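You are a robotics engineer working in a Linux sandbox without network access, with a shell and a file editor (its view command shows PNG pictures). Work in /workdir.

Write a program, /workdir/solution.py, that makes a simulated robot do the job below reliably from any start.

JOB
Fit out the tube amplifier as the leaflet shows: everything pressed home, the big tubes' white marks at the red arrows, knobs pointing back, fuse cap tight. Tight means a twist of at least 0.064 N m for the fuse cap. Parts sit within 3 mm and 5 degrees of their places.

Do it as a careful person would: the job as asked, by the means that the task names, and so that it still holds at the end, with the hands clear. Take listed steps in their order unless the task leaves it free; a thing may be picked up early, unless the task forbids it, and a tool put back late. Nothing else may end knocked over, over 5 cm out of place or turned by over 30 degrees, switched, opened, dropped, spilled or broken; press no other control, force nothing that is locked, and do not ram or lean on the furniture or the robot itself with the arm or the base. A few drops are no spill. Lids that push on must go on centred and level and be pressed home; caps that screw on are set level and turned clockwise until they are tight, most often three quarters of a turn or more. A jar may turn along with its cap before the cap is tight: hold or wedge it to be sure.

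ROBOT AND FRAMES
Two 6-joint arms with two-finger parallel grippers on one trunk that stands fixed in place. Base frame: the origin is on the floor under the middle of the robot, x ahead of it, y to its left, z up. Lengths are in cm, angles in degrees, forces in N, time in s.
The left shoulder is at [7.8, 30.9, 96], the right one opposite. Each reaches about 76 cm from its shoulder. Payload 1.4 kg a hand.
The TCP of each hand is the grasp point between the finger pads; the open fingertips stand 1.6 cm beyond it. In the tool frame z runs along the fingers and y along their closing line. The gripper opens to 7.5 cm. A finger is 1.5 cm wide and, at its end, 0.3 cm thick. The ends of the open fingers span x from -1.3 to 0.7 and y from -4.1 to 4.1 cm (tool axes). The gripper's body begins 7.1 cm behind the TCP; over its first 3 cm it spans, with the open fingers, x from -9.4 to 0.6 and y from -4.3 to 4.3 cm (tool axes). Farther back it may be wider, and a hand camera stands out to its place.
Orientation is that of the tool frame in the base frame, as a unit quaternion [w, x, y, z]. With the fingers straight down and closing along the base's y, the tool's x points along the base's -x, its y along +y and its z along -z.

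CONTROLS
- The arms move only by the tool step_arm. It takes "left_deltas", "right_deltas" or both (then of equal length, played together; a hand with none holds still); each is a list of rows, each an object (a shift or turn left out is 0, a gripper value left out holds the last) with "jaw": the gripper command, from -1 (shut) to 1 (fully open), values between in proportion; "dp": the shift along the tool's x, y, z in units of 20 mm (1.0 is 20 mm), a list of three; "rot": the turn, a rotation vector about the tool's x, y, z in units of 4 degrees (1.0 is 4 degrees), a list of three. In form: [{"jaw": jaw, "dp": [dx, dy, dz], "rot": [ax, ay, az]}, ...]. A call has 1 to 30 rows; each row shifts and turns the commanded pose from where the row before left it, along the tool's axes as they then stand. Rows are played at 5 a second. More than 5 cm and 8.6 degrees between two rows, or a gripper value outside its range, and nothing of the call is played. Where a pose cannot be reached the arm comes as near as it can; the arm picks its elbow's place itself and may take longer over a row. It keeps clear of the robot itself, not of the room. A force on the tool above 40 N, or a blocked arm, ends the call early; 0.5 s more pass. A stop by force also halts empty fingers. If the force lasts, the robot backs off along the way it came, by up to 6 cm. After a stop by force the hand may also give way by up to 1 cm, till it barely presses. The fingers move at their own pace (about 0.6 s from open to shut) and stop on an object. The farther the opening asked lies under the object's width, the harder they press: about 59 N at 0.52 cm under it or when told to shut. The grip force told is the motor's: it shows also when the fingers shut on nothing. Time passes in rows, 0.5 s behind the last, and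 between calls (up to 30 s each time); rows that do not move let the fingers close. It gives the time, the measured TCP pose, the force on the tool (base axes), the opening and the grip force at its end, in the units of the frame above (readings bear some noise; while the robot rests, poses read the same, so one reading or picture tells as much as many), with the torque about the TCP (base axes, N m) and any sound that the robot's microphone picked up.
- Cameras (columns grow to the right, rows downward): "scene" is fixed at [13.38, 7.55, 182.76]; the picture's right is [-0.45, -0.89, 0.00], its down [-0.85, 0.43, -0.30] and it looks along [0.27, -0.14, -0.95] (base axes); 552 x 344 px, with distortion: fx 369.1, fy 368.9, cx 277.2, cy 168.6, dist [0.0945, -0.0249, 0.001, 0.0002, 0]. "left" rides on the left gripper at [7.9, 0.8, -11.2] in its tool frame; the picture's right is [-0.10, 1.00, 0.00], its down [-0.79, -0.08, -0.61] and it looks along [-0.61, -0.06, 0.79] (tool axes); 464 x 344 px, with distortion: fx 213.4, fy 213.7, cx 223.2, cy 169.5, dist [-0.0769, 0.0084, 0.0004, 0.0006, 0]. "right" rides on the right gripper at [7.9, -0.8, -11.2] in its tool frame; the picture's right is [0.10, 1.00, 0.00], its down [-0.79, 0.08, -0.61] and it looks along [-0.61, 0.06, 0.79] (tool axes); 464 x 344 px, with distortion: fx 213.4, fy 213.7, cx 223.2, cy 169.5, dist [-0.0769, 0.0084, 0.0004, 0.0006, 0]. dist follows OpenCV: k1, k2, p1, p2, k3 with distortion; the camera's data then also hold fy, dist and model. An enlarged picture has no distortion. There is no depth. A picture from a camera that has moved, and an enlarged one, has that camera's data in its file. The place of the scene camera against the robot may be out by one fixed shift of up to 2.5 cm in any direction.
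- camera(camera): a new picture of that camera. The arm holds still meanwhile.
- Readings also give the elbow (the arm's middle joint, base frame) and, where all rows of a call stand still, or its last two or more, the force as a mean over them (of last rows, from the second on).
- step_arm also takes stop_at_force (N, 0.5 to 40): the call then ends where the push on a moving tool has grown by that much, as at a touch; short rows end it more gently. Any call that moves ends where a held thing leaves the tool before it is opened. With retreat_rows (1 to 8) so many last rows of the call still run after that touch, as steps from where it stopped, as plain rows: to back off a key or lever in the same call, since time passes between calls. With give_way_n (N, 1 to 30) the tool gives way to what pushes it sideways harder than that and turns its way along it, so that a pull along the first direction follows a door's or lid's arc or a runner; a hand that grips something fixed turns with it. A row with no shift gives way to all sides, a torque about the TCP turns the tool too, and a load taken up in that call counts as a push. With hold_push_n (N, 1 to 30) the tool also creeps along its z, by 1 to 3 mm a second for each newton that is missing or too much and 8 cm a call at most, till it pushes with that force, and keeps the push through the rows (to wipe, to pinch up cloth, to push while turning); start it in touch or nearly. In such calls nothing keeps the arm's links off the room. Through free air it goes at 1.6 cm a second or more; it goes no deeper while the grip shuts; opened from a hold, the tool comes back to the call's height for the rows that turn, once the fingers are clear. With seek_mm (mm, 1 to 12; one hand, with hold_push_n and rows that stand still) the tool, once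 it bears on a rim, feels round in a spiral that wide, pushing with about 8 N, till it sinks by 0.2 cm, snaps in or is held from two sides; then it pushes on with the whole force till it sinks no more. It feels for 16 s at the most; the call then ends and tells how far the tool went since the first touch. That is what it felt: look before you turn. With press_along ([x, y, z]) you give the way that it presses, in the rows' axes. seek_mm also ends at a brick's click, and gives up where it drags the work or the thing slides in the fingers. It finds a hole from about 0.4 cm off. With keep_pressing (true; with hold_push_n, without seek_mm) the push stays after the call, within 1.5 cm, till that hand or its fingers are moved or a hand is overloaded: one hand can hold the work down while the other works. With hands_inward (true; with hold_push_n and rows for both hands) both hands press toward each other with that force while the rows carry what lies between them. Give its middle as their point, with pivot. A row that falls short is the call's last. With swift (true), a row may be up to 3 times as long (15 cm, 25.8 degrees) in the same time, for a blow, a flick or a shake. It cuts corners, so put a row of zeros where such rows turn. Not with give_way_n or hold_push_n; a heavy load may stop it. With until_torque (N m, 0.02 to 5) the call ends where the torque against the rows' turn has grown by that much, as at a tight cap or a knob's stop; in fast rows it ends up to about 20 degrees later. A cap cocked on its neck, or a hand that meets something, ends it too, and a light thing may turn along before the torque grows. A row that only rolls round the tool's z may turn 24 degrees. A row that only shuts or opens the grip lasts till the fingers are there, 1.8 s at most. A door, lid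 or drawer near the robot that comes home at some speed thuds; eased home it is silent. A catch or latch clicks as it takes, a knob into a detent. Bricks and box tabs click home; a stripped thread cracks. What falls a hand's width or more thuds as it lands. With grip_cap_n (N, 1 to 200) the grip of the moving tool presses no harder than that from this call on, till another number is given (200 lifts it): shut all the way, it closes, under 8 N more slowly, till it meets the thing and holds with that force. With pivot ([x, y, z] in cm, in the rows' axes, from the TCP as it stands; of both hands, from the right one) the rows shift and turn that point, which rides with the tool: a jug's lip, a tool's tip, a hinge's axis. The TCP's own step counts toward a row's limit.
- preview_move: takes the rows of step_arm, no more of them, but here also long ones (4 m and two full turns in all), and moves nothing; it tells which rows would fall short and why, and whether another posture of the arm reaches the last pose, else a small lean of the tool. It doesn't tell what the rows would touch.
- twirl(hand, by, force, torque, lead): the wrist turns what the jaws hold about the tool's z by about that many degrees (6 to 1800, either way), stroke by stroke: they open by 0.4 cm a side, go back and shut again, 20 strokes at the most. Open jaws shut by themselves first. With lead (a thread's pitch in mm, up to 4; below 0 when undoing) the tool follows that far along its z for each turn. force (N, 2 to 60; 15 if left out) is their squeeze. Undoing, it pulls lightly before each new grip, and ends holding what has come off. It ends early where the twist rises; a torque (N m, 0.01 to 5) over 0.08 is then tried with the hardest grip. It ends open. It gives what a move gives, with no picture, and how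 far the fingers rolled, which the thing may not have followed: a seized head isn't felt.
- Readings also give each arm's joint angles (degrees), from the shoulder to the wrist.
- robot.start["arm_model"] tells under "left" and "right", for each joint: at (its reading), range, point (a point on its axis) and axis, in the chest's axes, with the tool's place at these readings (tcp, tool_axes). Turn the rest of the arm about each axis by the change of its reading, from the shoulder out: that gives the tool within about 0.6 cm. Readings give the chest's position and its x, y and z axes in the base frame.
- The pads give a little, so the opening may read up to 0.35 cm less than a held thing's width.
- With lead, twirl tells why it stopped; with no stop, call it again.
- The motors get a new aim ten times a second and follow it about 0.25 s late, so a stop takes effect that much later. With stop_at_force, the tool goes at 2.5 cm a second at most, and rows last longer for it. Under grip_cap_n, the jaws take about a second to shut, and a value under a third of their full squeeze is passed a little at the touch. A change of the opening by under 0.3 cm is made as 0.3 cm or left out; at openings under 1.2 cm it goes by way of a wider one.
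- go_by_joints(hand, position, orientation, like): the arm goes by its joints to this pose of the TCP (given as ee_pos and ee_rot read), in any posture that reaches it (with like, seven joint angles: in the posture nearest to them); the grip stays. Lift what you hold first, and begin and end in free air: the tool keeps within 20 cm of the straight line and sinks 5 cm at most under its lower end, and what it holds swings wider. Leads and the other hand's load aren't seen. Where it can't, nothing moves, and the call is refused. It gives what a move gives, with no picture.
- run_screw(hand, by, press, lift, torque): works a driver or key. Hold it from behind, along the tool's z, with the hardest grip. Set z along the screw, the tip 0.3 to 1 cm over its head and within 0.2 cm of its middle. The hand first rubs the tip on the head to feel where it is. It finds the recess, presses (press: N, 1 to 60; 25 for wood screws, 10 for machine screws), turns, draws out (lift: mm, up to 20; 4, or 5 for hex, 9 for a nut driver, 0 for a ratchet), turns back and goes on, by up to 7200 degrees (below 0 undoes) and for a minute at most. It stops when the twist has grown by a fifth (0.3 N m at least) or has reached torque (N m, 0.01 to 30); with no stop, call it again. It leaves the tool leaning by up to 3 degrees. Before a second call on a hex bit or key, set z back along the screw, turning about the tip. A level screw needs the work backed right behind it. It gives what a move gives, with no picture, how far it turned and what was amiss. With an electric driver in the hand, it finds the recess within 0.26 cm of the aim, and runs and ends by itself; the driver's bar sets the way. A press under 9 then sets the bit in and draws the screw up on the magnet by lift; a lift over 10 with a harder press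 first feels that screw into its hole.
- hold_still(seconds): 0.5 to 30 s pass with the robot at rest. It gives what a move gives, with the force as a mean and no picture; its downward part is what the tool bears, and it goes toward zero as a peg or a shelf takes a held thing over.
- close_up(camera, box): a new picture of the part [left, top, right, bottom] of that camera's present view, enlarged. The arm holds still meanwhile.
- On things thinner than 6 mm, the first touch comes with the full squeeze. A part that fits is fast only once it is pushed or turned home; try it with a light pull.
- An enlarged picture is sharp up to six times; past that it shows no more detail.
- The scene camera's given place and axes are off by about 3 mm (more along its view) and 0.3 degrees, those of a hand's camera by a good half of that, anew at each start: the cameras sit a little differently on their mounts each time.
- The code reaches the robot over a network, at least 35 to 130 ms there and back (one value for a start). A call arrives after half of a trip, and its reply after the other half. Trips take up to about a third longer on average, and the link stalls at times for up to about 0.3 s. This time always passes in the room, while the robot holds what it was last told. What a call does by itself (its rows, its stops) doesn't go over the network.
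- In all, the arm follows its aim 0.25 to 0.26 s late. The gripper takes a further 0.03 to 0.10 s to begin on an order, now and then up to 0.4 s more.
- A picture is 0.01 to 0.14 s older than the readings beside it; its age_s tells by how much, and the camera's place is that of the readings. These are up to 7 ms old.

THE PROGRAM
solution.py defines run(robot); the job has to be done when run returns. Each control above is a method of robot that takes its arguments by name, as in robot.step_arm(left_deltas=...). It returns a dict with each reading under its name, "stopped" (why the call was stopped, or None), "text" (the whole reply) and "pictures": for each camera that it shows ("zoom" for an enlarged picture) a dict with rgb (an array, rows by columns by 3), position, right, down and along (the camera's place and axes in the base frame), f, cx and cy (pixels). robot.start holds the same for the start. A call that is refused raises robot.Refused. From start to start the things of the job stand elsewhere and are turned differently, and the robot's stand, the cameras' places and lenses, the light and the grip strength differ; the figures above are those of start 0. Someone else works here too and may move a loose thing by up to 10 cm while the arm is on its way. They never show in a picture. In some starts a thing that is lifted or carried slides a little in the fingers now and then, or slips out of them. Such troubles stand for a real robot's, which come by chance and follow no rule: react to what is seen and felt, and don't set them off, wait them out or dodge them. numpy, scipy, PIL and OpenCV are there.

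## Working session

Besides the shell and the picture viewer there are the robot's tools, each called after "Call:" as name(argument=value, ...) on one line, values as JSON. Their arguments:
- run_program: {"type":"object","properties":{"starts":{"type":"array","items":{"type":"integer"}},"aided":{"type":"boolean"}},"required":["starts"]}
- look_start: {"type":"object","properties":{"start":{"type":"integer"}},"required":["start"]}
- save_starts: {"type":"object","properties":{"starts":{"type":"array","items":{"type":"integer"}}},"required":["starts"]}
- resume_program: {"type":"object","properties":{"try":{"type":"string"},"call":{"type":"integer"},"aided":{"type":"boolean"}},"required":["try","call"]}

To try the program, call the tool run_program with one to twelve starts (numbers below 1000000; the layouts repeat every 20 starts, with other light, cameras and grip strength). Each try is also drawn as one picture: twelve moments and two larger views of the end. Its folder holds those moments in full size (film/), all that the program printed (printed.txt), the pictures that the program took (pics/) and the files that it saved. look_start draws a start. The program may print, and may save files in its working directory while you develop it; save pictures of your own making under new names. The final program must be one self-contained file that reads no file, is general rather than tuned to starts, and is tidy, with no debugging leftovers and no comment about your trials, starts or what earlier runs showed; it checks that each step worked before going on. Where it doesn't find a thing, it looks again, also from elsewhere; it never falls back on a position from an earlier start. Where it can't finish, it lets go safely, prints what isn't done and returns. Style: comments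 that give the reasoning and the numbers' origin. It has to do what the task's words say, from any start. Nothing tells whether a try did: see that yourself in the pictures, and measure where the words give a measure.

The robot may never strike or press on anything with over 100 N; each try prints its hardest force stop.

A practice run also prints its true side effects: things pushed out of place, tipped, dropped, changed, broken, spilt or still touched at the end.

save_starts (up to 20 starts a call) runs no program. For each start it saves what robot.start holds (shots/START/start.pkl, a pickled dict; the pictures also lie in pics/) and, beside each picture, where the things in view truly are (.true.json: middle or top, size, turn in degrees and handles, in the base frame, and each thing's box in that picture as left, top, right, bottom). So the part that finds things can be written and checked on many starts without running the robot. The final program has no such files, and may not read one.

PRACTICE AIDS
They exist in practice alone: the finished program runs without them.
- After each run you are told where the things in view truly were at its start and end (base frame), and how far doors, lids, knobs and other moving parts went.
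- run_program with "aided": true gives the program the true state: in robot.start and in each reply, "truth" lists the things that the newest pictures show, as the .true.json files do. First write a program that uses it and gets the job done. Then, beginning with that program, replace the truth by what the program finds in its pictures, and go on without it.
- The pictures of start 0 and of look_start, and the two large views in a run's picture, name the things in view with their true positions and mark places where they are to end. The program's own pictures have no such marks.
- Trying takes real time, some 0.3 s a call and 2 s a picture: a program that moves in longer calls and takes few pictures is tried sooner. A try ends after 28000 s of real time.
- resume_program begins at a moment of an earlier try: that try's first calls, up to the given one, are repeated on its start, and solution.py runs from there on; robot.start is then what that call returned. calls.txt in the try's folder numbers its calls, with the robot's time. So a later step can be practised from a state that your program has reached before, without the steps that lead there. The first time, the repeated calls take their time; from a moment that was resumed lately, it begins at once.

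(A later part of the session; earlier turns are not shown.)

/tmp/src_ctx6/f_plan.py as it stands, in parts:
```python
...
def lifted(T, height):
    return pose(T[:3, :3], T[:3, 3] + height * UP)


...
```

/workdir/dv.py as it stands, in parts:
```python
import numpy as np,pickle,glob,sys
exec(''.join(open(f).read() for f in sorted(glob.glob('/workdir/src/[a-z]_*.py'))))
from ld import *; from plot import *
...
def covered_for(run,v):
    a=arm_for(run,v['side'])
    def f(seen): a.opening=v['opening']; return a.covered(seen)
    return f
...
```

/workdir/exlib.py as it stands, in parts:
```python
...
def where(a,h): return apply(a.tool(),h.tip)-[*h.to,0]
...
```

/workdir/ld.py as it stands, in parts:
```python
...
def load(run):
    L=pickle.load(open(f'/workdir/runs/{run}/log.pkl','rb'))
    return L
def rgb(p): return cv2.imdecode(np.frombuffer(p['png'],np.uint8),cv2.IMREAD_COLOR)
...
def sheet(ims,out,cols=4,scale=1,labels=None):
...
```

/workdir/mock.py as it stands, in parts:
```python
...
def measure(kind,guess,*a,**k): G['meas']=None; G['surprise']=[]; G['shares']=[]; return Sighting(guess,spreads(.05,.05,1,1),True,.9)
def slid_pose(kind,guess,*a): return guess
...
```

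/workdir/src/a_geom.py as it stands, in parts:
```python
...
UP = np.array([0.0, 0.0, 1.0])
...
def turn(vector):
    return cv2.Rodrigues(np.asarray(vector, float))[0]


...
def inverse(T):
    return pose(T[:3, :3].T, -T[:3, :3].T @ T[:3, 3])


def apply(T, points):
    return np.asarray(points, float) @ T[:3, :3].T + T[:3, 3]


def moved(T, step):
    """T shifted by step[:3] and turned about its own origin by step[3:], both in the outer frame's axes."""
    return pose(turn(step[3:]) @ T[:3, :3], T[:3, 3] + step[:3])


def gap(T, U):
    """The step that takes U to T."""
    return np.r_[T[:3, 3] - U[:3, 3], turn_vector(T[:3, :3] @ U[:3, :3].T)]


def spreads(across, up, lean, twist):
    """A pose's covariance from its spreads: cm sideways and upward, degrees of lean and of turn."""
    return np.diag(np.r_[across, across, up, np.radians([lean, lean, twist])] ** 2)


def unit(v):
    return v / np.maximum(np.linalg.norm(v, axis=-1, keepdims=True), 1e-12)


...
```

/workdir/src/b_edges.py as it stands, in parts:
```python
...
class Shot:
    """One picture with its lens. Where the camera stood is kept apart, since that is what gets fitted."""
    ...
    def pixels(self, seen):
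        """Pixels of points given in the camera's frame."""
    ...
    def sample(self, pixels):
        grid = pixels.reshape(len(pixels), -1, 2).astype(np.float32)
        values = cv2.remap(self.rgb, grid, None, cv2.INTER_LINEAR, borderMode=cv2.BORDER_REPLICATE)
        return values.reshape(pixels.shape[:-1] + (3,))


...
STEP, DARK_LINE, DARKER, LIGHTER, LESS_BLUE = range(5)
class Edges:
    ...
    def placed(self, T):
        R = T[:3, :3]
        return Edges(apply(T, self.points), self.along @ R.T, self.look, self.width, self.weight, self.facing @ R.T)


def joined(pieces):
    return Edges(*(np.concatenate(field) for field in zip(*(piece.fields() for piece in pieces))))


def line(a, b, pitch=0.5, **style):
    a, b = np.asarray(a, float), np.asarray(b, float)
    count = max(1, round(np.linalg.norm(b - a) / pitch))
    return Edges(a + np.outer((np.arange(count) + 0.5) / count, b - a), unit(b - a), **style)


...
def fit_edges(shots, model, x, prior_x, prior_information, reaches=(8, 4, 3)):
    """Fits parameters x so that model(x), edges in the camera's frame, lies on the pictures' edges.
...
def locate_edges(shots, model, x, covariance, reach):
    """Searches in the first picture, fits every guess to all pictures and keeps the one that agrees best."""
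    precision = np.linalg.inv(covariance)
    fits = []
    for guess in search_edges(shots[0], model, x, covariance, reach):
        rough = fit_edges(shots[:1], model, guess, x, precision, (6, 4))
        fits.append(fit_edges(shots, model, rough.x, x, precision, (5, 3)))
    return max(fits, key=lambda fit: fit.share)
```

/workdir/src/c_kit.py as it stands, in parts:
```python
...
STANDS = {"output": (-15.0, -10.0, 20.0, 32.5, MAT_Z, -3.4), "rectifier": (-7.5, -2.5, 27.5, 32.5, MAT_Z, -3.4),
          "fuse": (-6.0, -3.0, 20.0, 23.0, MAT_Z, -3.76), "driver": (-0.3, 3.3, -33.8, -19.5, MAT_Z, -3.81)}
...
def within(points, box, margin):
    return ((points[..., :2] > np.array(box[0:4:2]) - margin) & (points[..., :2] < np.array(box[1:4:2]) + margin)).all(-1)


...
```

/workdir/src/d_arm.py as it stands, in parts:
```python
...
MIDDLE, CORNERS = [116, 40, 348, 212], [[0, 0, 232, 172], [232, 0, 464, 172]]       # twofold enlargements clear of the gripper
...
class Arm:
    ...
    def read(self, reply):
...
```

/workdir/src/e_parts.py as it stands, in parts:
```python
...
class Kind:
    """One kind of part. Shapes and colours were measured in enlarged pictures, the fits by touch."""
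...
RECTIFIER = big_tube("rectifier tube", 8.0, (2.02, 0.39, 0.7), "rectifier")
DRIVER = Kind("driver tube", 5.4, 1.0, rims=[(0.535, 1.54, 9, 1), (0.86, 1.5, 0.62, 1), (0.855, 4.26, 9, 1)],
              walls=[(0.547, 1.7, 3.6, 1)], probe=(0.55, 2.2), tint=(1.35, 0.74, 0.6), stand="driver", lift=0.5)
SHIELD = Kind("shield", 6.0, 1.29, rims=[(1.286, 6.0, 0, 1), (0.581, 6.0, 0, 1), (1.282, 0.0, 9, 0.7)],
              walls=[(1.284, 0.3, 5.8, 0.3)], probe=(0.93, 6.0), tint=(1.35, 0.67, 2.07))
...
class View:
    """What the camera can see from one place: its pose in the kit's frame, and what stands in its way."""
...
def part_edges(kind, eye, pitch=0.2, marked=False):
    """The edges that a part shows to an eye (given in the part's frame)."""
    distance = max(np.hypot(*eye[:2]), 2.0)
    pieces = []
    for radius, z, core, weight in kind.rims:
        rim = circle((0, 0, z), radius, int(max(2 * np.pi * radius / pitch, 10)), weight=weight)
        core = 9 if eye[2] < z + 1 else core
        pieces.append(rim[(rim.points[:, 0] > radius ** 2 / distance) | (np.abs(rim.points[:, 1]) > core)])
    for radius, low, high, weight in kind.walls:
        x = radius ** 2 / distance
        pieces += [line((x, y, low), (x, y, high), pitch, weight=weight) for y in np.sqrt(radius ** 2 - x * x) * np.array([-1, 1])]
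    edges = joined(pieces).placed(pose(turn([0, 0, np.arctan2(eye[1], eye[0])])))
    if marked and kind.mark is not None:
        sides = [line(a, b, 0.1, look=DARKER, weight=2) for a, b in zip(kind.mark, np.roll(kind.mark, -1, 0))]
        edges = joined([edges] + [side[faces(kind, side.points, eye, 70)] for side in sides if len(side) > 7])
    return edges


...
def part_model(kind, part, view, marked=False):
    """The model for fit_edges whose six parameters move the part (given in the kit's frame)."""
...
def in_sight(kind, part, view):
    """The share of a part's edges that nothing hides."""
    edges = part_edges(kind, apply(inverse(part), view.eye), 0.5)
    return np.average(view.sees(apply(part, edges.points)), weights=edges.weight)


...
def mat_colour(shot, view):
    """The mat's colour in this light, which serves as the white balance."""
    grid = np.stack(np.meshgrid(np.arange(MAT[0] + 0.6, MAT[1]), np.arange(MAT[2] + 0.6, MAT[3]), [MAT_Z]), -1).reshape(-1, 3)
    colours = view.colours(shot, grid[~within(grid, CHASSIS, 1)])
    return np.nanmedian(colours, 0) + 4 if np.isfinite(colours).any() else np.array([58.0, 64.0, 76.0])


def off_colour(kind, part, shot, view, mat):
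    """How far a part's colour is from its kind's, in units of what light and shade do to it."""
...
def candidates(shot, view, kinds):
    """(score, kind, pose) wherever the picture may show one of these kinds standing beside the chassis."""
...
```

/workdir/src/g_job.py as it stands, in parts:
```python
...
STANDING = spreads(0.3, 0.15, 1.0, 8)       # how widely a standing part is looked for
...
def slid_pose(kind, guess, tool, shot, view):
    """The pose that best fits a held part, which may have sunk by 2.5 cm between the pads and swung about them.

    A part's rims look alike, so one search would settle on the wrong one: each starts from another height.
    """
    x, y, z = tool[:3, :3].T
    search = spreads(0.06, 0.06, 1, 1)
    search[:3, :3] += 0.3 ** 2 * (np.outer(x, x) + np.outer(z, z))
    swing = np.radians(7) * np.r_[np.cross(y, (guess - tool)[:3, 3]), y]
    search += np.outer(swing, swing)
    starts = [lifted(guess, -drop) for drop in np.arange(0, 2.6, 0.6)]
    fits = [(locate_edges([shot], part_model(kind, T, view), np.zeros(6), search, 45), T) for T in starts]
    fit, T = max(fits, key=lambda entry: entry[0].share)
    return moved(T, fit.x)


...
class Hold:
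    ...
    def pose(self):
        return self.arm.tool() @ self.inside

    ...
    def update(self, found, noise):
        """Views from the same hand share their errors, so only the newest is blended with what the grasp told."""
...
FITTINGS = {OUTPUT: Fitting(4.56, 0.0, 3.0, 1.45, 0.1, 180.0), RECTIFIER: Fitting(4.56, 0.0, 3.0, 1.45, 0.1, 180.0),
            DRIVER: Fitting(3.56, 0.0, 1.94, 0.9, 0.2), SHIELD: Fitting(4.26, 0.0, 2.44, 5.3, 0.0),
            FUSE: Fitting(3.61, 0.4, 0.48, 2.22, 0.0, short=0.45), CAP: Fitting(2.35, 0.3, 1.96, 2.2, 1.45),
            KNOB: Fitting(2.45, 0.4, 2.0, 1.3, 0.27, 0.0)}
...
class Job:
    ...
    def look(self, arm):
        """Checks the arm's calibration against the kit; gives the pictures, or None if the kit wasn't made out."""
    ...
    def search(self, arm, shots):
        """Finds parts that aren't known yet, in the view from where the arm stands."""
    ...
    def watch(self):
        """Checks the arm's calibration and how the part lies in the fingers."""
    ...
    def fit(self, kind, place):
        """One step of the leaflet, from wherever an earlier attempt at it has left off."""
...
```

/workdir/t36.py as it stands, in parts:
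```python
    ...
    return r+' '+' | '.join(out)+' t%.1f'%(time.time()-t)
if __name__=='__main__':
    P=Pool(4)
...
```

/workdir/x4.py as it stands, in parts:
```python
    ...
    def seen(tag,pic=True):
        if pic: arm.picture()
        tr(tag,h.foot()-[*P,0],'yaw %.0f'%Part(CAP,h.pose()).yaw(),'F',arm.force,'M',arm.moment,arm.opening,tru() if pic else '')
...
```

View /workdir/v/a.png

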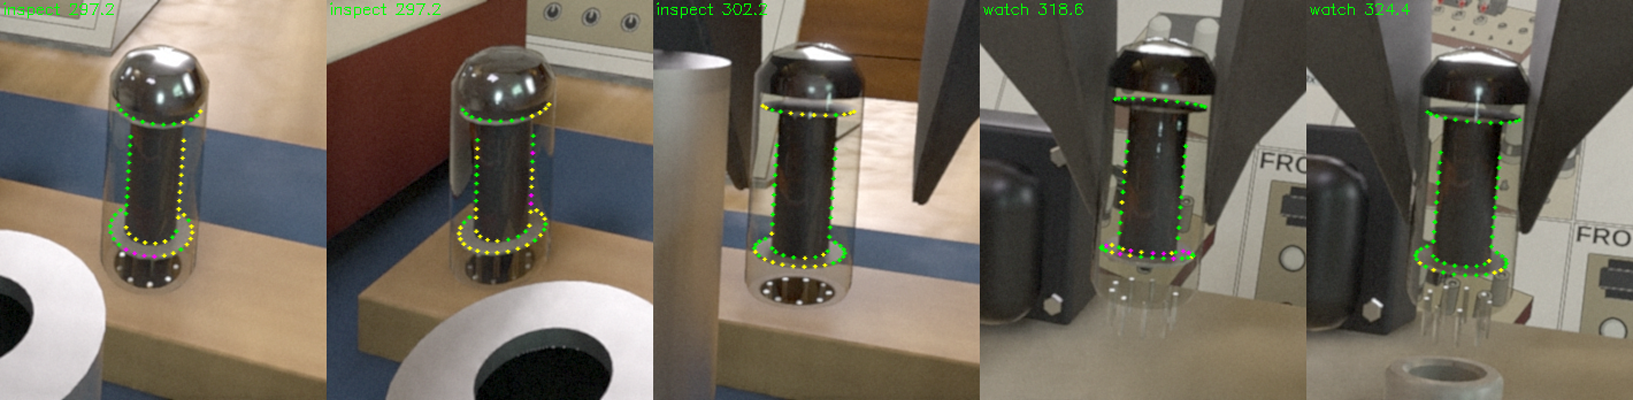

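```bash
cd /workdir && cat > t40.py <<'E'
"""collects all watch notes of the aided runs with truth"""
import pickle,os,numpy as np
from ld import *
TN={'output tube':'output tube','rectifier tube':'rectifier tube','driver tube':'driver tube','shield':'tube shield','fuse':'cartridge fuse','fuse cap':'fuse cap','knob':'pointer knob'}
LEN={'output tube':10.2,'rectifier tube':8,'driver tube':5.4,'shield':6,'fuse':3.2,'fuse cap':2.4,'knob':2}
D=[]
for r in sorted(os.listdir('runs')):
    if r[:3] not in('024','025','026','031'): continue
    L=load(r); truth=[]; cur=[]; first=None; look=None
    for j,(n,k,o) in enumerate(L):
        if isinstance(o.get('truth'),list): truth=o['truth']
        if n in('camera','close_up'): cur.append((k.get('box'),list(o['pictures'].values())[0]))
        if n=='note' and k['tag']=='look': look=cur[-2:]; cur=[]
        if n=='note' and k['tag'] in('watch','inspect'):
            c=k['pose'][:3,3]+k['pose'][:3,2]*LEN[k['kind']]/2+[58,0,80.36]
            t=min([t for t in truth if t['name']==TN[k['kind']]],key=lambda t:np.linalg.norm(t['centre']-c),default=None)
            if t and np.linalg.norm(t['centre']-c)<3.5 and (k['tag']=='watch' or k['kind']=='driver tube' and k['ok']): D.append(dict(run=r,**k,mid=look[-1][1] if k['tag']=='watch' else None,pics=[p for _,p in cur],truth=t))
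            cur=[]
pickle.dump(D,open('/tmp/watch.pkl','wb')); print(len(D))
E
python3 t40.py; cat > t41.py <<'E'
exec(open('dv.py').read())
D=[d for d in pickle.load(open('/tmp/watch.pkl','rb')) if d['kind']=='driver tube' and d['tag']=='watch']
print(len(D)); ims=[]
for d in D[3::19][:5]:
    p=d['pics'][0]; s=Shot(dict(p,rgb=rgb(p))); T=d['pose']; eye=apply(inverse(T),d['camera'][:3,3]); F=T@pose(turn([0,0,np.arctan2(eye[1],eye[0])]))
    # rectified: the plane through the axis, facing the eye; 130 px a cm
    y,z=np.meshgrid(np.arange(-1.3,1.3,1/130),np.arange(5.8,-.4,-1/130)); P=apply(inverse(d['camera'])@F,np.stack([0*y,y,z],-1))
    im=s.sample(s.pixels(P)).clip(0,255).astype(np.uint8); im=(255*(im/255)**.7).astype(np.uint8)
    for zz in np.arange(0,5.6,.5):
        v=int((5.8-zz)*130); cv2.line(im,(0,v),(18,v),(255,255,0)); cv2.putText(im,'%.1f'%zz,(0,v-2),0,.35,(255,255,0))
    for yy in(-1,-.5,0,.5,1): u=int((yy+1.3)*130); cv2.line(im,(u,0),(u,15),(255,255,0))
    ims.append(im); print(eye)
sheet(ims,'v/a.png',5,1)
E
python3 t41.py; sed -n '/^def bundle/,$p' dv.py | head -40
```

```text
1155
124
[-13.07  -3.32   6.05]
[ -6.05 -11.53   7.13]
[-9.8  -9.12  6.54]
[-12.79  -0.85   8.22]
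[-12.49  -1.23   8.37]
def bundle(kind,D,rounds=3):
    """D: dicts with shot, cam, T (prior pose), cov, posts, cv. Refines kind's radii and heights in place."""
    for it in range(rounds):
        feats=[('rim',i) for i in range(len(kind.rims))]+[('wall',i) for i in range(len(kind.walls))]+([('mark',0)] if kind.mark is not None else [])
        n=2*len(feats); A=np.eye(n)/.15**2; b=np.zeros(n); E=[]; sh=[]; cnt=np.zeros((len(feats),2))
        for d in D:
            s,cam=d['shot'],d['cam']; Pi=np.linalg.inv(d['cov']); model=part_model(kind,d['T'],cam,d['posts'],d['cv'],True)
            fit=locate_edges([s],model,np.zeros(6),d['cov']*4,40) if 'x' not in d else None
            fit=fit_edges([s],model,fit.x if fit else d['x'],np.zeros(6),Pi,(5,3)); d['x']=fit.x; d['fit']=fit
            if fit.hits<20 or fit.share<.5: continue
            T=moved(d['T'],fit.x); E.append(fit.x); sh.append(fit.share); rows=[]
            for fi,(ft,i) in enumerate(feats):
                k1=Kind('',kind.length,1,[kind.rims[i]] if ft=='rim' else [],[kind.walls[i]] if ft=='wall' else [(.1,0,.1,0)],kind.mark if ft=='mark' else None)
                m=part_model(k1,d['T'],cam,d['posts'],d['cv'],True); e,ch=m(fit.x,None)
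                if not len(e): continue
                at,normal,w=project_edges(s,e); ok=s.holds(at)&(e.weight>0)
                if not ok.any(): continue
                off,st=edge_candidates(edge_response(s,at,normal,e.look,w,5)); j=np.abs(off).argmin(1); off=off[np.arange(len(j)),j]; st=st[np.arange(len(j)),j]
                J=np.zeros((len(e),6+n)); f=lambda P:((s.pixels(P)-at)*normal).sum(1)/1e-4
                for q in range(6): J[:,q]=f(m(fit.x+1e-4*np.eye(6)[q],ch)[0].points)
                C=inverse(cam)@T; rad=unit(ch.points*[1,1,0]); dirs=[rad,UP+0*rad] if ft!='mark' else [np.sign(ch.points*[0,1,0]),(UP if kind is KNOB else np.eye(3)[0])+0*rad]
                for q in range(1+(ft!='wall')): J[:,6+2*fi+q]=f(apply(C,ch.points+1e-4*dirs[q]))
                wt=ok*e.weight*np.minimum(st/.12,1)*np.clip(1-(off/(3.5 if it<2 else 2))**2,0,1)**2/.8**2; rows.append((J,np.where(wt>0,off,0),wt)); cnt[fi]+=[(ok&(abs(off)<1)).sum(),ok.sum()]
            J,r,w=(np.concatenate(v) for v in zip(*rows)); H=J.T@(w[:,None]*J); g=J.T@(w*r); H[:6,:6]+=Pi; g[:6]-=Pi@fit.x
            K=H[6:,:6]@np.linalg.inv(H[:6,:6]); A+=H[6:,6:]-K@H[:6,6:]; b+=g[6:]-K@g[:6]
        dx=np.linalg.solve(A,b)
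        for fi,(ft,i) in enumerate(feats):
            if ft=='rim': r=kind.rims[i]; kind.rims[i]=(r[0]+dx[2*fi],r[1]+dx[2*fi+1],*r[2:])
            if ft=='wall': r=kind.walls[i]; kind.walls[i]=(r[0]+dx[2*fi],*r[1:])
            if ft=='mark': kind.mark=kind.mark+np.sign(kind.mark*[0,1,0])*dx[2*fi]+(UP if kind is KNOB else np.eye(3)[0])*dx[2*fi+1]
    E=np.array(E); E[:,3:]=np.degrees(E[:,3:]); print(kind.name,len(E),'share %.2f'%np.mean(sh),'mean',E.mean(0),'sd',E.std(0),'hit',cnt[:,0]/np.maximum(cnt[:,1],1))
    print('   rims',[tuple(np.round(r,3).tolist()) for r in kind.rims],'\n   walls',[tuple(np.round(r,3).tolist()) for r in kind.walls],'' if kind.mark is None else kind.mark[2].round(3).tolist())
```

View /workdir/v/a.png

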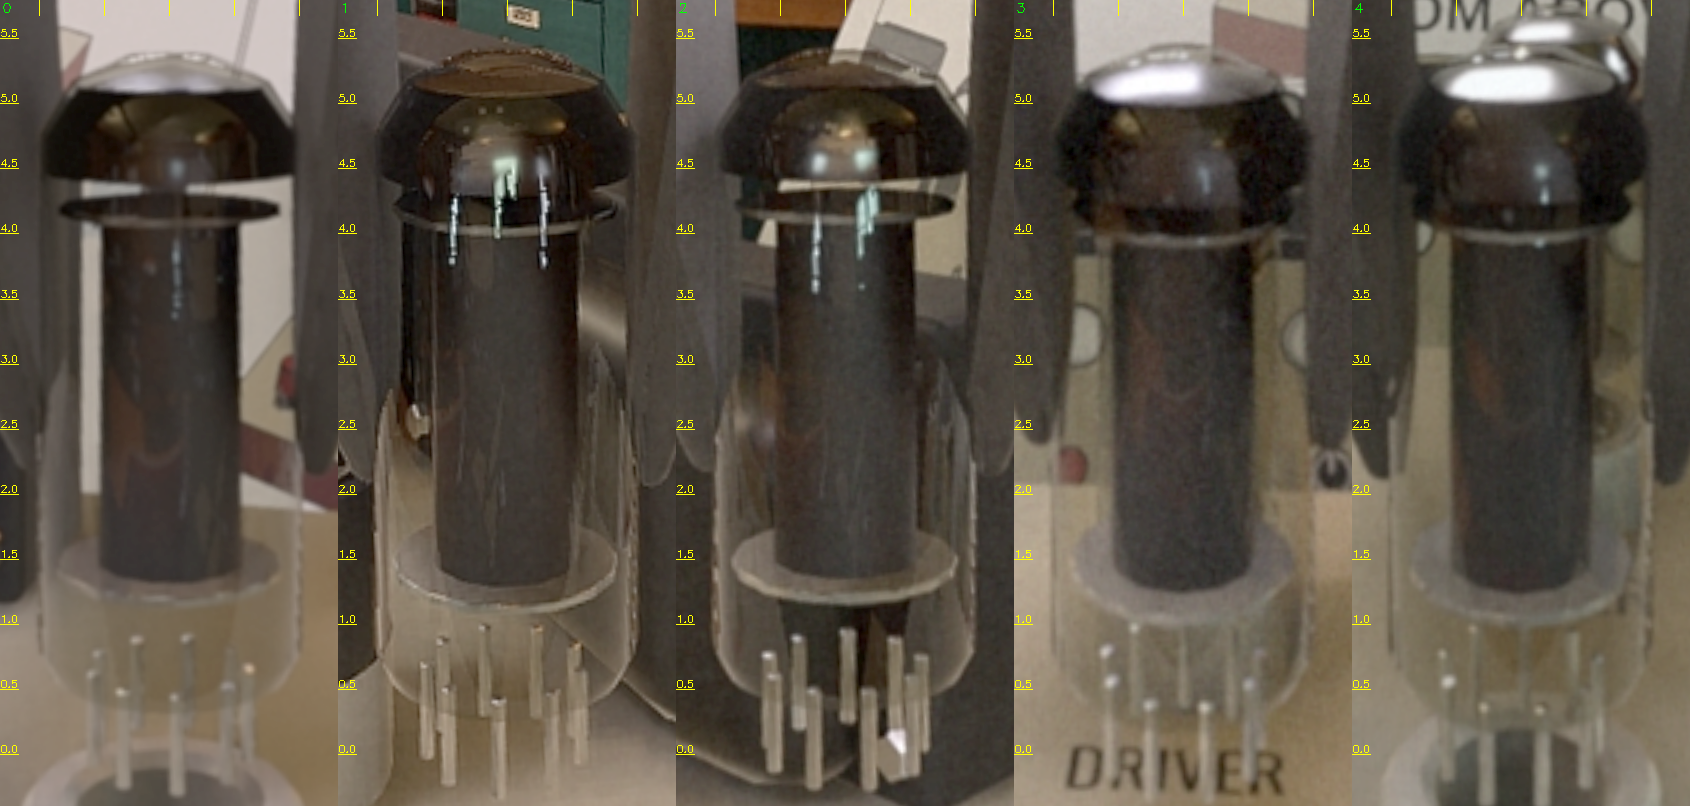

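```bash
cd /workdir && cat > t42.py <<'E'
"""t42.py kind variant.. : in-hand test on logged pictures"""
import sys,pickle,numpy as np,cv2,glob,time
from ld import rgb
from multiprocessing import Pool
SRC=''.join(open(f).read() for f in sorted(glob.glob('src/[a-z]_*.py')))
np.set_printoptions(precision=2,suppress=True,linewidth=200)
D=[d for d in pickle.load(open('/tmp/watch.pkl','rb')) if d['tag']=='watch' and d['kind']==sys.argv[1] and d['run']!='025_start26']
def variant(v):
    s=SRC
    if 'h' in v: s=s.replace("key=lambda entry: entry[0].share","key=lambda entry: entry[0].hits").replace("key=lambda fit: fit.share","key=lambda fit: fit.hits")
    if 'p' in v: s=s.replace("    edges = joined(pieces).placed(","    if kind is DRIVER: pieces[0].look=np.full(len(pieces[0]),LIGHTER); n=len(kind.rims); pieces[n].look=np.full(len(pieces[n]),DARKER); pieces[n+1].look=np.full(len(pieces[n]),LIGHTER)\n    edges = joined(pieces).placed(")
    g={}; exec(s,g); K=g['DRIVER']
    if 't' in v: K.rims.append((0.68,5.2,0,1))
    if 'g' in v: K.rims.append((0.96,4.52,9,.6))
    if 'w' in v: K.walls.append((1.0,1.0,2.2,.5))
    if 'l' in v: K.walls[0]=(0.547,1.7,3.9,1)
    return g
def test(v):
    g=variant(v); globals().update({k:x for k,x in g.items() if k[0]!='_'}); kind={k.name:k for k in FITTINGS}[sys.argv[1]]
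    rng=np.random.default_rng(0); A=[];B=[];C=[];S=[]; t0=time.time()
    for d in D[::int(len(D)/60)+1]+[d for d in D if (d['run'],round(d['clock'])) in(('031_start118',375),('031_start132',319))]:
        T,tool=d['pose'],d['tool']; view=View(d['camera'],d['posts']); mid=Shot(dict(d['mid'],rgb=rgb(d['mid']))); n=2 if kind.length>7 else 1
        if (d['run'],round(d['clock']))==('031_start118',375): T=lifted(T,2.8); T[:2,3]+=.14
        if (d['run'],round(d['clock']))==('031_start132',319): c=apply(T,[0,0,2.7])-[.17,.15,-.05]; T=pose(None,c-2.7*UP)
        shots=[Shot(dict(p,rgb=rgb(p))) for p in d['pics'][:n]]
        A.append(np.linalg.norm(gap(slid_pose(kind,T,tool,mid,view),T)[:3]))
        drop=rng.uniform(.3,1.8 if kind.length>4 else .8); G=lifted(tool@pose(turn([0,np.radians(rng.normal(0,6)),0]))@inverse(tool)@T,drop)
        B.append(np.linalg.norm(gap(slid_pose(kind,G,tool,mid,view),T)[:3]))
        G=moved(T,np.r_[tool[:3,:3]@rng.normal(0,[.1,.15,.1]),np.radians(rng.normal(0,1.5,3))]); seen=measure(kind,G,shots,view,spreads(.3,.3,3,6),False)
        C.append([np.linalg.norm(gap(seen.pose,T)[:3]),np.degrees(np.linalg.norm(gap(seen.pose,T)[3:5]))] if seen else [9,99]); S.append(seen.share if seen else 0)
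    A,B,C=map(np.array,(A,B,C))
    return '%-6s n%d still bad %s | slid bad %s | meas med %s bad %s share %s last %s %s %.0fs'%(v,len(A),A[A>.45],B[B>.45],np.median(C,0),C[(C[:,0]>.3)|(C[:,1]>5)].round(1).tolist(),np.percentile(S,[0,10,50]),A[-2:],C[-2:].ravel(),time.time()-t0)
if __name__=='__main__':
    for o in Pool(2).imap(test,sys.argv[2:]): print(o,flush=True)
E
OMP_NUM_THREADS=1 OPENBLAS_NUM_THREADS=1 timeout 570 python3 t42.py "driver tube" - h hp hpt hptg hptgl
```

```text
-      n44 still bad [0.63 2.66 0.54 0.47 2.68 1.   0.52 2.83] | slid bad [0.66 0.94 0.47 0.49 1.   0.56 0.61] | meas med [0.18 0.8 ] bad [[0.4, 0.1], [0.5, 1.9], [0.3, 0.9], [0.3, 0.5], [0.4, 0.0], [1.0, 0.7]] share [0.72 0.74 0.85] last [2.83 0.2 ] [1.02 0.66 0.14 0.63] 35s
h      n44 still bad [0.63 0.54 0.47 0.48 1.   0.52] | slid bad [0.66 0.94 0.47 0.49 1.   0.56 0.61] | meas med [0.18 0.8 ] bad [[0.4, 0.1], [0.5, 1.9], [0.3, 0.9], [0.3, 0.5], [0.4, 0.0], [1.0, 0.7]] share [0.72 0.74 0.85] last [0.1 0.2] [1.02 0.66 0.14 0.63] 32s
hp     n44 still bad [0.63 0.5  0.52 0.52 0.62 0.62] | slid bad [0.66 0.45 0.53 0.63 0.6 ] | meas med [0.19 0.75] bad [[0.4, 0.1], [0.3, 0.5], [0.5, 1.3], [0.5, 5.1], [0.3, 1.6], [0.4, 1.9], [0.3, 0.5], [0.4, 1.1], [0.9, 2.1]] share [0.62 0.67 0.8 ] last [0.13 0.21] [0.88 2.13 0.15 0.64] 30s
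hpt    n44 still bad [0.46 1.51 0.53 0.47 1.36] | slid bad [0.79 0.55 0.47] | meas med [0.13 1.41] bad [[0.3, 0.1], [0.3, 0.9], [0.4, 1.0], [0.3, 1.5], [0.4, 1.8], [0.4, 2.0], [0.1, 7.9], [0.3, 0.3], [0.1, 7.2]] share [0.6  0.64 0.76] last [0.13 1.36] [0.07 7.17 0.14 0.82] 34s
hptg   n44 still bad [0.46 0.45 0.49] | slid bad [0.72 0.51] | meas med [0.16 1.37] bad [[0.4, 0.9], [0.3, 1.0], [0.1, 5.1], [0.4, 1.1], [0.3, 1.7], [0.3, 0.5], [0.4, 1.3], [0.3, 0.5], [0.2, 5.1], [0.2, 5.7]] share [0.57 0.65 0.75] last [0.12 0.18] [0.21 5.09 0.15 5.69] 37s
hptgl  n44 still bad [] | slid bad [0.51 1.48] | meas med [0.15 1.6 ] bad [[0.4, 1.1], [0.3, 0.9], [0.1, 5.0], [0.4, 1.1], [0.3, 1.7], [0.3, 0.6], [0.4, 1.6], [0.1, 7.8], [0.3, 0.3], [0.2, 5.8]] share [0.56 0.63 0.76] last [0.12 0.17] [0.17 4.73 0.16 5.79] 37s
```

```bash
cd /workdir && cat > t43.py <<'E'
import sys,pickle,numpy as np,cv2,glob,time
from ld import rgb,sheet
exec(''.join(open(f).read() for f in sorted(glob.glob('src/[a-z]_*.py'))))
A=[d for d in pickle.load(open('/tmp/watch.pkl','rb')) if d['kind']=='driver tube' and d['pics']]
rs,zs=np.arange(.3,1.15,.02),np.arange(5.6,.3,-.02); ims=[]
for tag,lo,hi in(('watch',0,90),('inspect',0,25),('inspect',25,45),('inspect',45,90)):
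    M=np.zeros((len(zs),len(rs))); W=np.zeros((len(zs),len(rs))); n=0
    for d in A:
        T=d['pose']; eye=apply(inverse(T),d['camera'][:3,3]); el=np.degrees(np.arcsin(unit(eye-3*UP)[2]))
        if d['tag']!=tag or not lo<=abs(el)<hi or n>=70: continue
        s=Shot(dict(d['pics'][0],rgb=rgb(d['pics'][0]))); view=View(d['camera'],d['posts'])
        fit=fit_edges([s],part_model(DRIVER,T,view),np.zeros(6),np.zeros(6),np.linalg.inv(spreads(.1,.1,1,1)),(8,5,3))
        if fit.share<.8: continue
        n+=1; F=view.inward@moved(T,fit.x)@pose(turn([0,0,np.arctan2(eye[1],eye[0])])); a=np.radians(np.linspace(-80,80,17)); out=np.stack([np.cos(a),np.sin(a),0*a],1)
        g=np.log(cv2.GaussianBlur(s.rgb.mean(2),(0,0),.8)+25); gx,gy=cv2.Sobel(g,-1,1,0)/8,cv2.Sobel(g,-1,0,1)/8
        P=(rs[None,:,None,None]*out+zs[:,None,None,None]*UP).reshape(len(zs),-1,3); at=s.pixels(apply(F,P)); t=unit(s.pixels(apply(F,P+.01*np.tile(np.cross(UP,out),(len(rs),1))))-at)
        G=np.stack([cv2.remap(v,np.float32(at),None,1) for v in(gx,gy)],-1); M+=np.clip((G*t[...,::-1]*[-1,1]).sum(-1),-.08,.08).reshape(len(zs),len(rs),-1).mean(2)
    M/=n; im=cv2.resize(np.clip(128+M*2200,0,255).astype(np.uint8),None,fx=7,fy=3,interpolation=cv2.INTER_LINEAR); im=np.dstack([im]*3)
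    for z in np.arange(.5,5.6,.5): cv2.putText(im,'%.1f-'%z,(0,int((5.6-z)*150)+4),0,.35,(255,255,0))
    for r in(.5,.75,1): cv2.line(im,(int((r-.3)*350)+3,0),(int((r-.3)*350)+3,25),(255,255,0))
    ims.append(im); Z=np.abs(M); pk=np.argwhere((Z==cv2.dilate(Z,np.ones((5,15))))&(Z>.018)); print(tag,lo,hi,n,[(round(float(rs[j]),2),round(float(zs[i]),2),round(float(M[i,j]),3)) for i,j in pk])
sheet(ims,'v/a.png',4,1)
E
OMP_NUM_THREADS=1 python3 t43.py
```

```text
watch 0 90 70 [(0.38, 5.42, -0.022), (0.68, 5.2, -0.056), (0.52, 4.88, -0.018), (0.3, 4.68, 0.021), (0.98, 4.56, 0.028), (0.34, 4.54, -0.028), (0.32, 4.36, -0.044), (0.84, 4.3, 0.043), (0.48, 4.24, 0.037), (0.48, 4.08, -0.029), (0.58, 3.42, 0.018), (1.14, 1.8, 0.02), (0.56, 1.74, 0.022), (0.82, 1.56, 0.046), (0.54, 1.54, 0.071), (0.86, 1.48, -0.043), (0.56, 0.72, 0.02), (0.86, 0.72, 0.036)]
inspect 0 25 51 [(0.56, 5.18, -0.042), (0.3, 5.14, -0.044), (0.3, 4.7, 0.025), (0.48, 4.56, -0.031), (0.96, 4.54, 0.021), (0.4, 4.32, -0.027), (0.68, 4.24, 0.033), (0.38, 4.18, 0.03), (0.4, 4.0, -0.024), (0.58, 2.64, 0.018), (0.58, 2.54, 0.02), (0.58, 2.38, 0.02), (0.58, 2.24, 0.02), (0.58, 2.06, 0.019), (1.04, 1.82, 0.02), (0.56, 1.8, 0.022), (0.54, 1.52, 0.065), (0.3, 1.12, -0.035), (1.0, 0.88, 0.038), (0.74, 0.72, 0.056), (0.36, 0.48, 0.046)]
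inspect 25 45 70 [(0.58, 5.1, 0.025), (0.3, 4.94, 0.031), (0.5, 4.58, -0.036), (0.94, 4.52, 0.032), (0.76, 4.26, 0.056), (0.42, 3.76, -0.022), (0.3, 3.64, -0.023), (0.56, 2.8, 0.021), (1.04, 2.12, 0.025), (0.58, 2.02, 0.031), (0.52, 1.52, 0.08), (0.84, 1.46, -0.062), (1.04, 0.98, 0.036), (0.3, 0.8, -0.036), (0.72, 0.72, 0.071), (0.46, 0.42, 0.05), (0.38, 0.32, 0.051)]
inspect 45 90 70 [(0.72, 5.32, 0.03), (0.58, 5.16, 0.027), (0.38, 4.96, 0.029), (0.3, 4.88, 0.03), (0.74, 4.88, -0.024), (0.58, 4.64, -0.029), (0.36, 4.38, -0.027), (0.84, 4.36, 0.055), (0.62, 4.1, 0.047), (0.3, 4.04, -0.021), (0.3, 3.78, 0.038), (0.3, 3.54, -0.023), (1.04, 3.42, 0.019), (0.54, 3.16, 0.02), (0.56, 2.88, 0.024), (0.58, 2.42, 0.032), (1.04, 2.2, 0.027), (0.9, 2.04, 0.031), (0.96, 1.64, -0.048), (0.52, 1.52, 0.08), (0.78, 1.34, -0.06), (1.06, 1.14, 0.032), (1.02, 0.94, 0.034), (0.3, 0.74, -0.045), (0.72, 0.74, 0.068), (0.5, 0.42, 0.06)]
```

```bash
cd /workdir && python3 - <<'E'
s=open('t42.py').read()
s=s.replace("    g={}; exec(s,g)","    if 'q' in v: s=s.replace('    edges = joined(pieces).placed(','    if kind is DRIVER:\\n        for i,l in((0,LIGHTER),(1,DARKER),(2,LIGHTER),(3,DARKER),(4,LIGHTER)): pieces[i].look=np.where(pieces[i].points[:,0]>0,l,STEP)\\n    edges = joined(pieces).placed(')\n    g={}; exec(s,g)")
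s=s.replace("K.rims.append((0.68,5.2,0,1))","K.rims.append((0.68,5.2,9,1))").replace("(0.96,4.52,9,.6)","(0.97,4.55,9,.6)")
s=s.replace("    if 'w' in v:","    if 'm' in v: K.rims[2]=(0.84,4.3,9,1); K.rims[1]=(0.86,1.48,.62,1); K.rims[0]=(.54,1.54,9,1)\n    if 'w' in v:")
i,j=s.index("        C.append(["),s.index("if __name__")
s=s[:i]+'''        if seen:
            e=apply(seen.pose,[0,0,kind.length/2])+[58,0,80.36]-d['truth']['centre']; u=unit(T[:3,3]+kind.length/2*UP-view.eye)
            C.append([np.linalg.norm(np.cross(e,u)),e@u,np.degrees(np.arccos(min(1,seen.pose[2,2])))-d['truth']['tilt']])
        else: C.append([9,9,99])
        S.append(seen.share if seen else 0)
    A,B,C=map(np.array,(A,B,C))
    return '%-7s n%d still %s slid %s | across %s along %s tilt %s share %s'%(v,len(A),A[A>.7],B[B>.7],np.percentile(C[:,0],[50,90,100]),np.percentile(C[:,1],[0,10,50,90,100]),np.percentile(C[:,2],[0,10,50,90,100]).round(1),np.percentile(S,[0,10,50]))
'''+s[j:]
s=s.replace("D[::int(len(D)/60)+1]","D[::int(len(D)/70)+1]")
open('t42.py','w').write(s)
E
OMP_NUM_THREADS=1 OPENBLAS_NUM_THREADS=1 timeout 570 python3 t42.py "driver tube" h ht htg htgm htgml htgmlp htgmlpq htgmlpqw
```

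```text
h       n64 still [] slid [1.33 0.96] | across [0.08 0.12 0.15] along [-0.36 -0.24 -0.02  0.27  0.41] tilt [-3.6 -1.5  0.7  2.   5.9] share [0.6  0.75 0.87]
ht      n64 still [] slid [] | across [0.08 0.13 0.15] along [-0.35 -0.18 -0.05  0.29  0.43] tilt [-2.2 -1.4  0.9  2.2  4.4] share [0.64 0.77 0.81]
htg     n64 still [] slid [] | across [0.08 0.12 0.14] along [-0.21 -0.18 -0.07  0.28  0.41] tilt [-2.9 -1.7  0.7  1.7  3.8] share [0.58 0.73 0.81]
htgm    n64 still [] slid [] | across [0.08 0.12 0.14] along [-0.22 -0.16 -0.01  0.15  0.47] tilt [-3.1 -1.6  0.1  1.4  2.4] share [0.55 0.75 0.82]
htgml   n64 still [0.79] slid [0.78] | across [0.07 0.12 9.  ] along [-0.22 -0.14 -0.02  0.14  9.  ] tilt [-3.  -1.6  0.1  1.8 99. ] share [0.   0.74 0.83]
htgmlp  n64 still [] slid [0.75] | across [0.07 0.12 9.  ] along [-0.21 -0.11 -0.01  0.17  9.  ] tilt [-2.6 -1.2 -0.1  1.6 99. ] share [0.   0.7  0.78]
htgmlpq n64 still [0.8] slid [0.82] | across [0.07 0.12 9.  ] along [-0.81 -0.13 -0.01  0.11  9.  ] tilt [-2.9 -1.6 -0.   1.6 99. ] share [0.   0.64 0.74]
htgmlpqw n64 still [0.8] slid [0.81] | across [0.08 0.12 9.  ] along [-0.21 -0.13 -0.02  0.11  9.  ] tilt [-3.  -1.4  0.1  1.8 99. ] share [0.   0.65 0.74]
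```

```bash
cd /workdir && python3 - <<'E'
s=open('src/e_parts.py').read()
s=s.replace('''DRIVER = Kind("driver tube", 5.4, 1.0, rims=[(0.535, 1.54, 9, 1), (0.86, 1.5, 0.62, 1), (0.855, 4.26, 9, 1)],
''','''DRIVER = Kind("driver tube", 5.4, 1.0,
              rims=[(0.54, 1.54, 9, 1), (0.86, 1.48, 0.62, 1), (0.84, 4.3, 9, 1), (0.97, 4.55, 9, 0.6), (0.68, 5.2, 9, 1)],
''')
open('src/e_parts.py','w').write(s)
E
cat > t44.py <<'E'
"""finder merits and standing fits, old against new driver model"""
exec(open('dv.py').read())
NEW=list(DRIVER.rims); OLD=[(0.535, 1.54, 9, 1), (0.86, 1.5, 0.62, 1), (0.855, 4.26, 9, 1)]
TRUE=np.array([(1.5,y) for y in(-21.5,-26.7,-31.9)]); V=[]
for r in [r for r in sorted(os.listdir('runs')) if r[:3] in('031','025')]:
    L=load(r); n=0
    for j,(nm,k,o) in enumerate(L):
        if nm=='note' and k['tag']=='look': look=k,L[j-2][2]['pictures'][k['side']],L[j-1][2]['pictures']['zoom']
        if nm=='close_up' and k['box']==CORNERS[1] and k['camera']=='right' and n<2: n+=1; V.append((r,*look,L[j-1][2]['pictures']['zoom'],o['pictures']['zoom']))
A=[d for d in pickle.load(open('/tmp/watch.pkl','rb')) if d['kind']=='driver tube' and d['pics'] and d['tag']=='inspect'][::4]
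for rims in(OLD,NEW):
    DRIVER.rims=rims; T_,F_=[],[]
    for r,k,*P in V:
        shots=[Shot(dict(p,rgb=rgb(p))) for p in P]; view=View(k['camera'],[],covered_for(r,k)); mat=mat_colour(shots[0],view); best=np.zeros(4)
        for shot in shots[1:]:
            for score,kind,T in candidates(shot,view,[DRIVER]):
                score+=.25 if within(T[:2,3],STANDS['driver'],-.5) else -.25; score-=.1*off_colour(kind,T,shot,view,mat)
                if score>.35 and in_sight(kind,T,view)>.55:
                    fit=fit_edges([shot],part_model(kind,T,view),np.zeros(6),np.zeros(6),np.linalg.inv(spreads(.15,.1,.7,4)),(5,3))
                    dd=np.linalg.norm(TRUE-T[:2,3],axis=1); i=dd.argmin() if dd.min()<.6 else 3
                    if fit.hits>=18: best[i]=max(best[i],score+fit.share)
        T_+=list(best[:3]); F_.append(best[3])
    print(len(V),'true',np.percentile(T_,[0,5,10,25,50,100]).round(2),'false',np.percentile(F_,[50,90,100]).round(2))
    C=[]
    for d in A:
        seen=measure(DRIVER,d['pose'],[Shot(dict(p,rgb=rgb(p))) for p in d['pics'][:1]],View(d['camera'],d['posts'],covered_for(d['run'],d)),STANDING,False)
        C.append([np.linalg.norm((apply(seen.pose,[0,0,2.7])+[58,0,80.36]-d['truth']['centre'])),seen.share] if seen else [9,0])
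    C=np.array(C); print(len(C),'err',np.percentile(C[:,0],[50,90,97,100]).round(2),'share',np.percentile(C[:,1],[0,3,10,50]).round(2))
E
OMP_NUM_THREADS=1 timeout 570 python3 t44.py
```

```text
Traceback (most recent call last):
  File "/workdir/t44.py", line 5, in <module>
    for r in [r for r in sorted(os.listdir('runs')) if r[:3] in('031','025')]:
                                ^^
NameError: name 'os' is not defined. Did you forget to import 'os'?
```

```bash
cd /workdir && sed -i '2a import os' t44.py && OMP_NUM_THREADS=1 timeout 570 python3 t44.py
```

```text
32 true [0.   0.   0.   1.5  1.68 1.99] false [0.   1.42 1.58]
110 err [0.1 0.3 9.  9. ] share [0.   0.   0.75 0.87]
32 true [0.   0.   0.   1.53 1.63 1.91] false [0.   1.17 1.54]
110 err [0.1  0.23 9.   9.  ] share [0.   0.   0.75 0.81]
```

```bash
cd /workdir && python3 - <<'E'
import glob,re,numpy as np
for f in sorted(glob.glob('runs/031*/trace.txt')+glob.glob('runs/025*/trace.txt')):
    s=open(f).read(); out=[]
    for blk in s.split('=====')[1:]:
        if not blk.startswith(' shield'): continue
        w=re.findall(r'watch.*?err \[(.*?)\]',blk); m=blk[blk.rindex('land'):]
        a=re.findall(r'(land|aim) \[(.*?)\] F \[(.*?)\]',m.split('!!')[0]); sn=re.search(r'snap *(\d*)',m)
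        out.append('e%s '%np.array(w[-1].split(),float).round(1).tolist()+' '.join('%.1f'%float(x[1].split()[2]) for x in a)+' s'+(sn.group(1) if sn else '?')+' n%d'%blk.count('land'))
    print(f[5:-10],' | '.join(out))
E
for k in "output tube" "rectifier tube" shield; do OMP_NUM_THREADS=1 OPENBLAS_NUM_THREADS=1 timeout 200 python3 t42.py "$k" - h; done
```

```text
025_start20 e[0.0, 0.0, -0.2] 5.4 4.2 -0.4 -0.4 s26 n1 | e[-0.0, 0.0, -0.1] 5.0 3.8 -0.3 -0.4 s20 n1 | e[-0.1, 0.0, 0.0] 5.0 3.6 -0.2 -0.3 s20 n1
025_start22 e[0.0, 0.1, -0.1] 5.2 4.1 -0.3 -0.3 s26 n1 | e[0.0, 0.1, -0.2] 4.9 -0.3 -0.5 s20 n1 | e[-0.1, 0.0, -0.1] 5.1 3.8 -0.2 -0.3 s20 n1
025_start23 e[-0.0, -0.0, -0.0] 5.3 3.9 -0.4 -0.4 s26 n1 | e[-0.0, 0.1, -0.1] 5.2 3.9 -0.3 -0.4 s20 n1 | e[-0.1, -0.0, 0.0] 4.9 -0.2 -0.3 s20 n1
025_start24 e[0.0, -0.0, -0.1] 5.1 3.9 -0.3 -0.3 s26 n1 | e[-0.1, -0.1, -0.1] 5.2 3.8 -0.3 -0.3 s20 n1 | e[-0.1, 0.1, -0.1] 5.2 4.1 -0.2 -0.4 s20 n1
025_start25 e[-0.0, 0.0, -0.1] 5.2 3.5 -0.3 -0.3 s26 n1 | e[-0.0, 0.0, -0.1] 5.1 3.8 -0.3 -0.5 s20 n1 | e[-0.1, 0.1, -0.1] 4.9 -0.3 -0.4 s20 n1
025_start26 
031_start114 e[-0.0, -0.0, 0.0] 5.0 3.8 -0.3 -0.3 s20 n1 | e[-0.0, 0.0, -0.1] 5.5 4.5 -0.3 -0.4 s20 n1 | e[-0.0, 0.0, -0.0] 4.7 -0.3 -0.3 s26 n1
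031_start118 
031_start132 e[0.0, 0.1, -0.2] 5.6 4.8 -0.2 -0.2 s26 n1 | e[-0.0, 0.1, -0.2] 5.4 4.9 -0.2 -0.3 s20 n1 | e[-0.0, 0.0, -0.1] 5.1 4.1 -0.1 -0.2 s20 n1
031_start145 e[-0.0, -0.0, -0.0] 5.0 4.1 -0.3 -0.3 s20 n1 | e[0.0, 0.1, -0.1] 5.2 4.8 -0.3 -0.4 s20 n1 | e[0.0, 0.0, -0.1] 5.1 4.0 -0.2 -0.3 s26 n1
031_start26 e[-0.1, 0.1, -0.1] 5.2 3.7 -0.2 -0.3 s20 n1 | e[-0.1, -0.1, -0.1] 5.3 4.0 -0.3 -0.3 s26 n1 | e[-0.1, 0.0, -0.0] 5.2 4.0 -0.3 -0.3 s20 n1
031_start28 e[-0.1, -0.1, -0.4] 4.8 2.3 2.2 s26 n1 | e[0.0, 0.1, -0.1] 4.7 -0.3 -0.4 s20 n1 | e[-0.0, 0.0, -0.1] 4.9 -0.2 -0.3 s20 n1
031_start32 e[0.0, 0.1, -0.1] 5.0 3.9 -0.2 -0.2 s20 n1 | e[0.0, 0.1, -0.1] 5.0 3.8 -0.2 -0.3 s20 n1 | e[-0.1, 0.1, 0.0] 5.0 3.7 0.0 -0.1 s20 n1
031_start36 e[0.1, 0.1, -0.1] 5.2 3.4 -0.1 -0.1 s26 n1 | e[-0.0, -0.0, -0.0] 5.0 -0.1 -0.1 s20 n1 | e[-0.0, 0.0, -0.0] 4.7 -0.1 -0.2 s20 n1
031_start37 e[-0.0, 0.1, -0.1] 4.6 -0.3 -0.3 s20 n1 | e[-0.0, -0.1, 0.1] 5.1 3.8 -0.1 -0.2 s20 n1 | e[-0.1, 0.0, -0.0] 5.0 4.3 -0.2 -0.2 s20 n1
031_start38 e[-0.0, -0.0, 0.0] 5.0 3.7 -0.3 -0.3 s26 n1 | e[-0.1, -0.0, -0.0] 5.2 4.0 -0.4 -0.5 s20 n1 | e[-0.1, 0.0, -0.1] 5.2 3.8 -0.3 -0.4 s20 n1
-       n49 still [] slid [] | across [0.06 0.12 0.17] along [-0.16 -0.12 -0.03  0.17  0.33] tilt [-1.7 -0.8 -0.3  1.8  6.1] share [0.57 0.65 0.73]
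h       n49 still [] slid [] | across [0.06 0.12 0.17] along [-0.16 -0.12 -0.03  0.23  0.33] tilt [-1.7 -0.8 -0.2  1.8  6.1] share [0.57 0.65 0.73]
-       n49 still [] slid [] | across [0.05 0.09 0.11] along [-0.39 -0.2  -0.12 -0.05 -0.03] tilt [-1.6 -1.3 -0.2  0.8  2.5] share [0.69 0.71 0.76]
h       n49 still [] slid [] | across [0.05 0.09 0.11] along [-0.39 -0.2  -0.12 -0.05 -0.03] tilt [-1.6 -1.3 -0.2  0.8  2.5] share [0.69 0.71 0.76]
-       n54 still [] slid [] | across [0.08 0.3  0.95] along [-0.1  -0.03  0.05  0.17  0.41] tilt [-0.9 -0.5  0.2  0.9  2.4] share [0.77 0.84 0.91]
h       n54 still [] slid [] | across [0.08 0.3  0.95] along [-0.1  -0.03  0.05  0.17  0.41] tilt [-0.9 -0.5  0.2  0.9  2.4] share [0.77 0.84 0.91]
```

```bash
cd /workdir && for k in fuse "fuse cap" knob; do OMP_NUM_THREADS=1 OPENBLAS_NUM_THREADS=1 timeout 180 python3 t42.py "$k" - h; done
```

```text
-       n43 still [2.67 2.76 2.84 2.7  1.94 0.99 0.99] slid [0.82 1.2  1.58] | across [0.08 0.13 9.  ] along [-1.13 -0.38 -0.27  0.08  9.  ] tilt [-2.1 -1.2  0.8  4.4 99. ] share [0.   0.63 0.77]
h       n43 still [0.8  0.99 1.06] slid [0.82 1.58] | across [0.08 0.13 9.  ] along [-1.13 -0.38 -0.27  0.08  9.  ] tilt [-2.1 -1.2  0.8  4.4 99. ] share [0.   0.63 0.77]
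-       n45 still [] slid [] | across [0.07 0.11 0.15] along [-0.15 -0.08 -0.02  0.07  0.62] tilt [-0.6 -0.2  0.3  0.8  3.9] share [0.58 0.67 0.74]
h       n45 still [] slid [] | across [0.07 0.1  0.13] along [-0.13 -0.08 -0.02  0.06  0.24] tilt [-0.7 -0.3  0.2  0.7  3.9] share [0.58 0.67 0.73]
-       n65 still [] slid [] | across [0.07 0.11 0.14] along [-0.11 -0.05  0.01  0.1   0.25] tilt [-0.6 -0.3  0.3  0.5  0.9] share [0.77 0.8  0.86]
h       n65 still [] slid [] | across [0.07 0.11 0.14] along [-0.11 -0.05  0.01  0.1   0.25] tilt [-0.6 -0.3  0.3  0.5  0.9] share [0.77 0.8  0.86]
```

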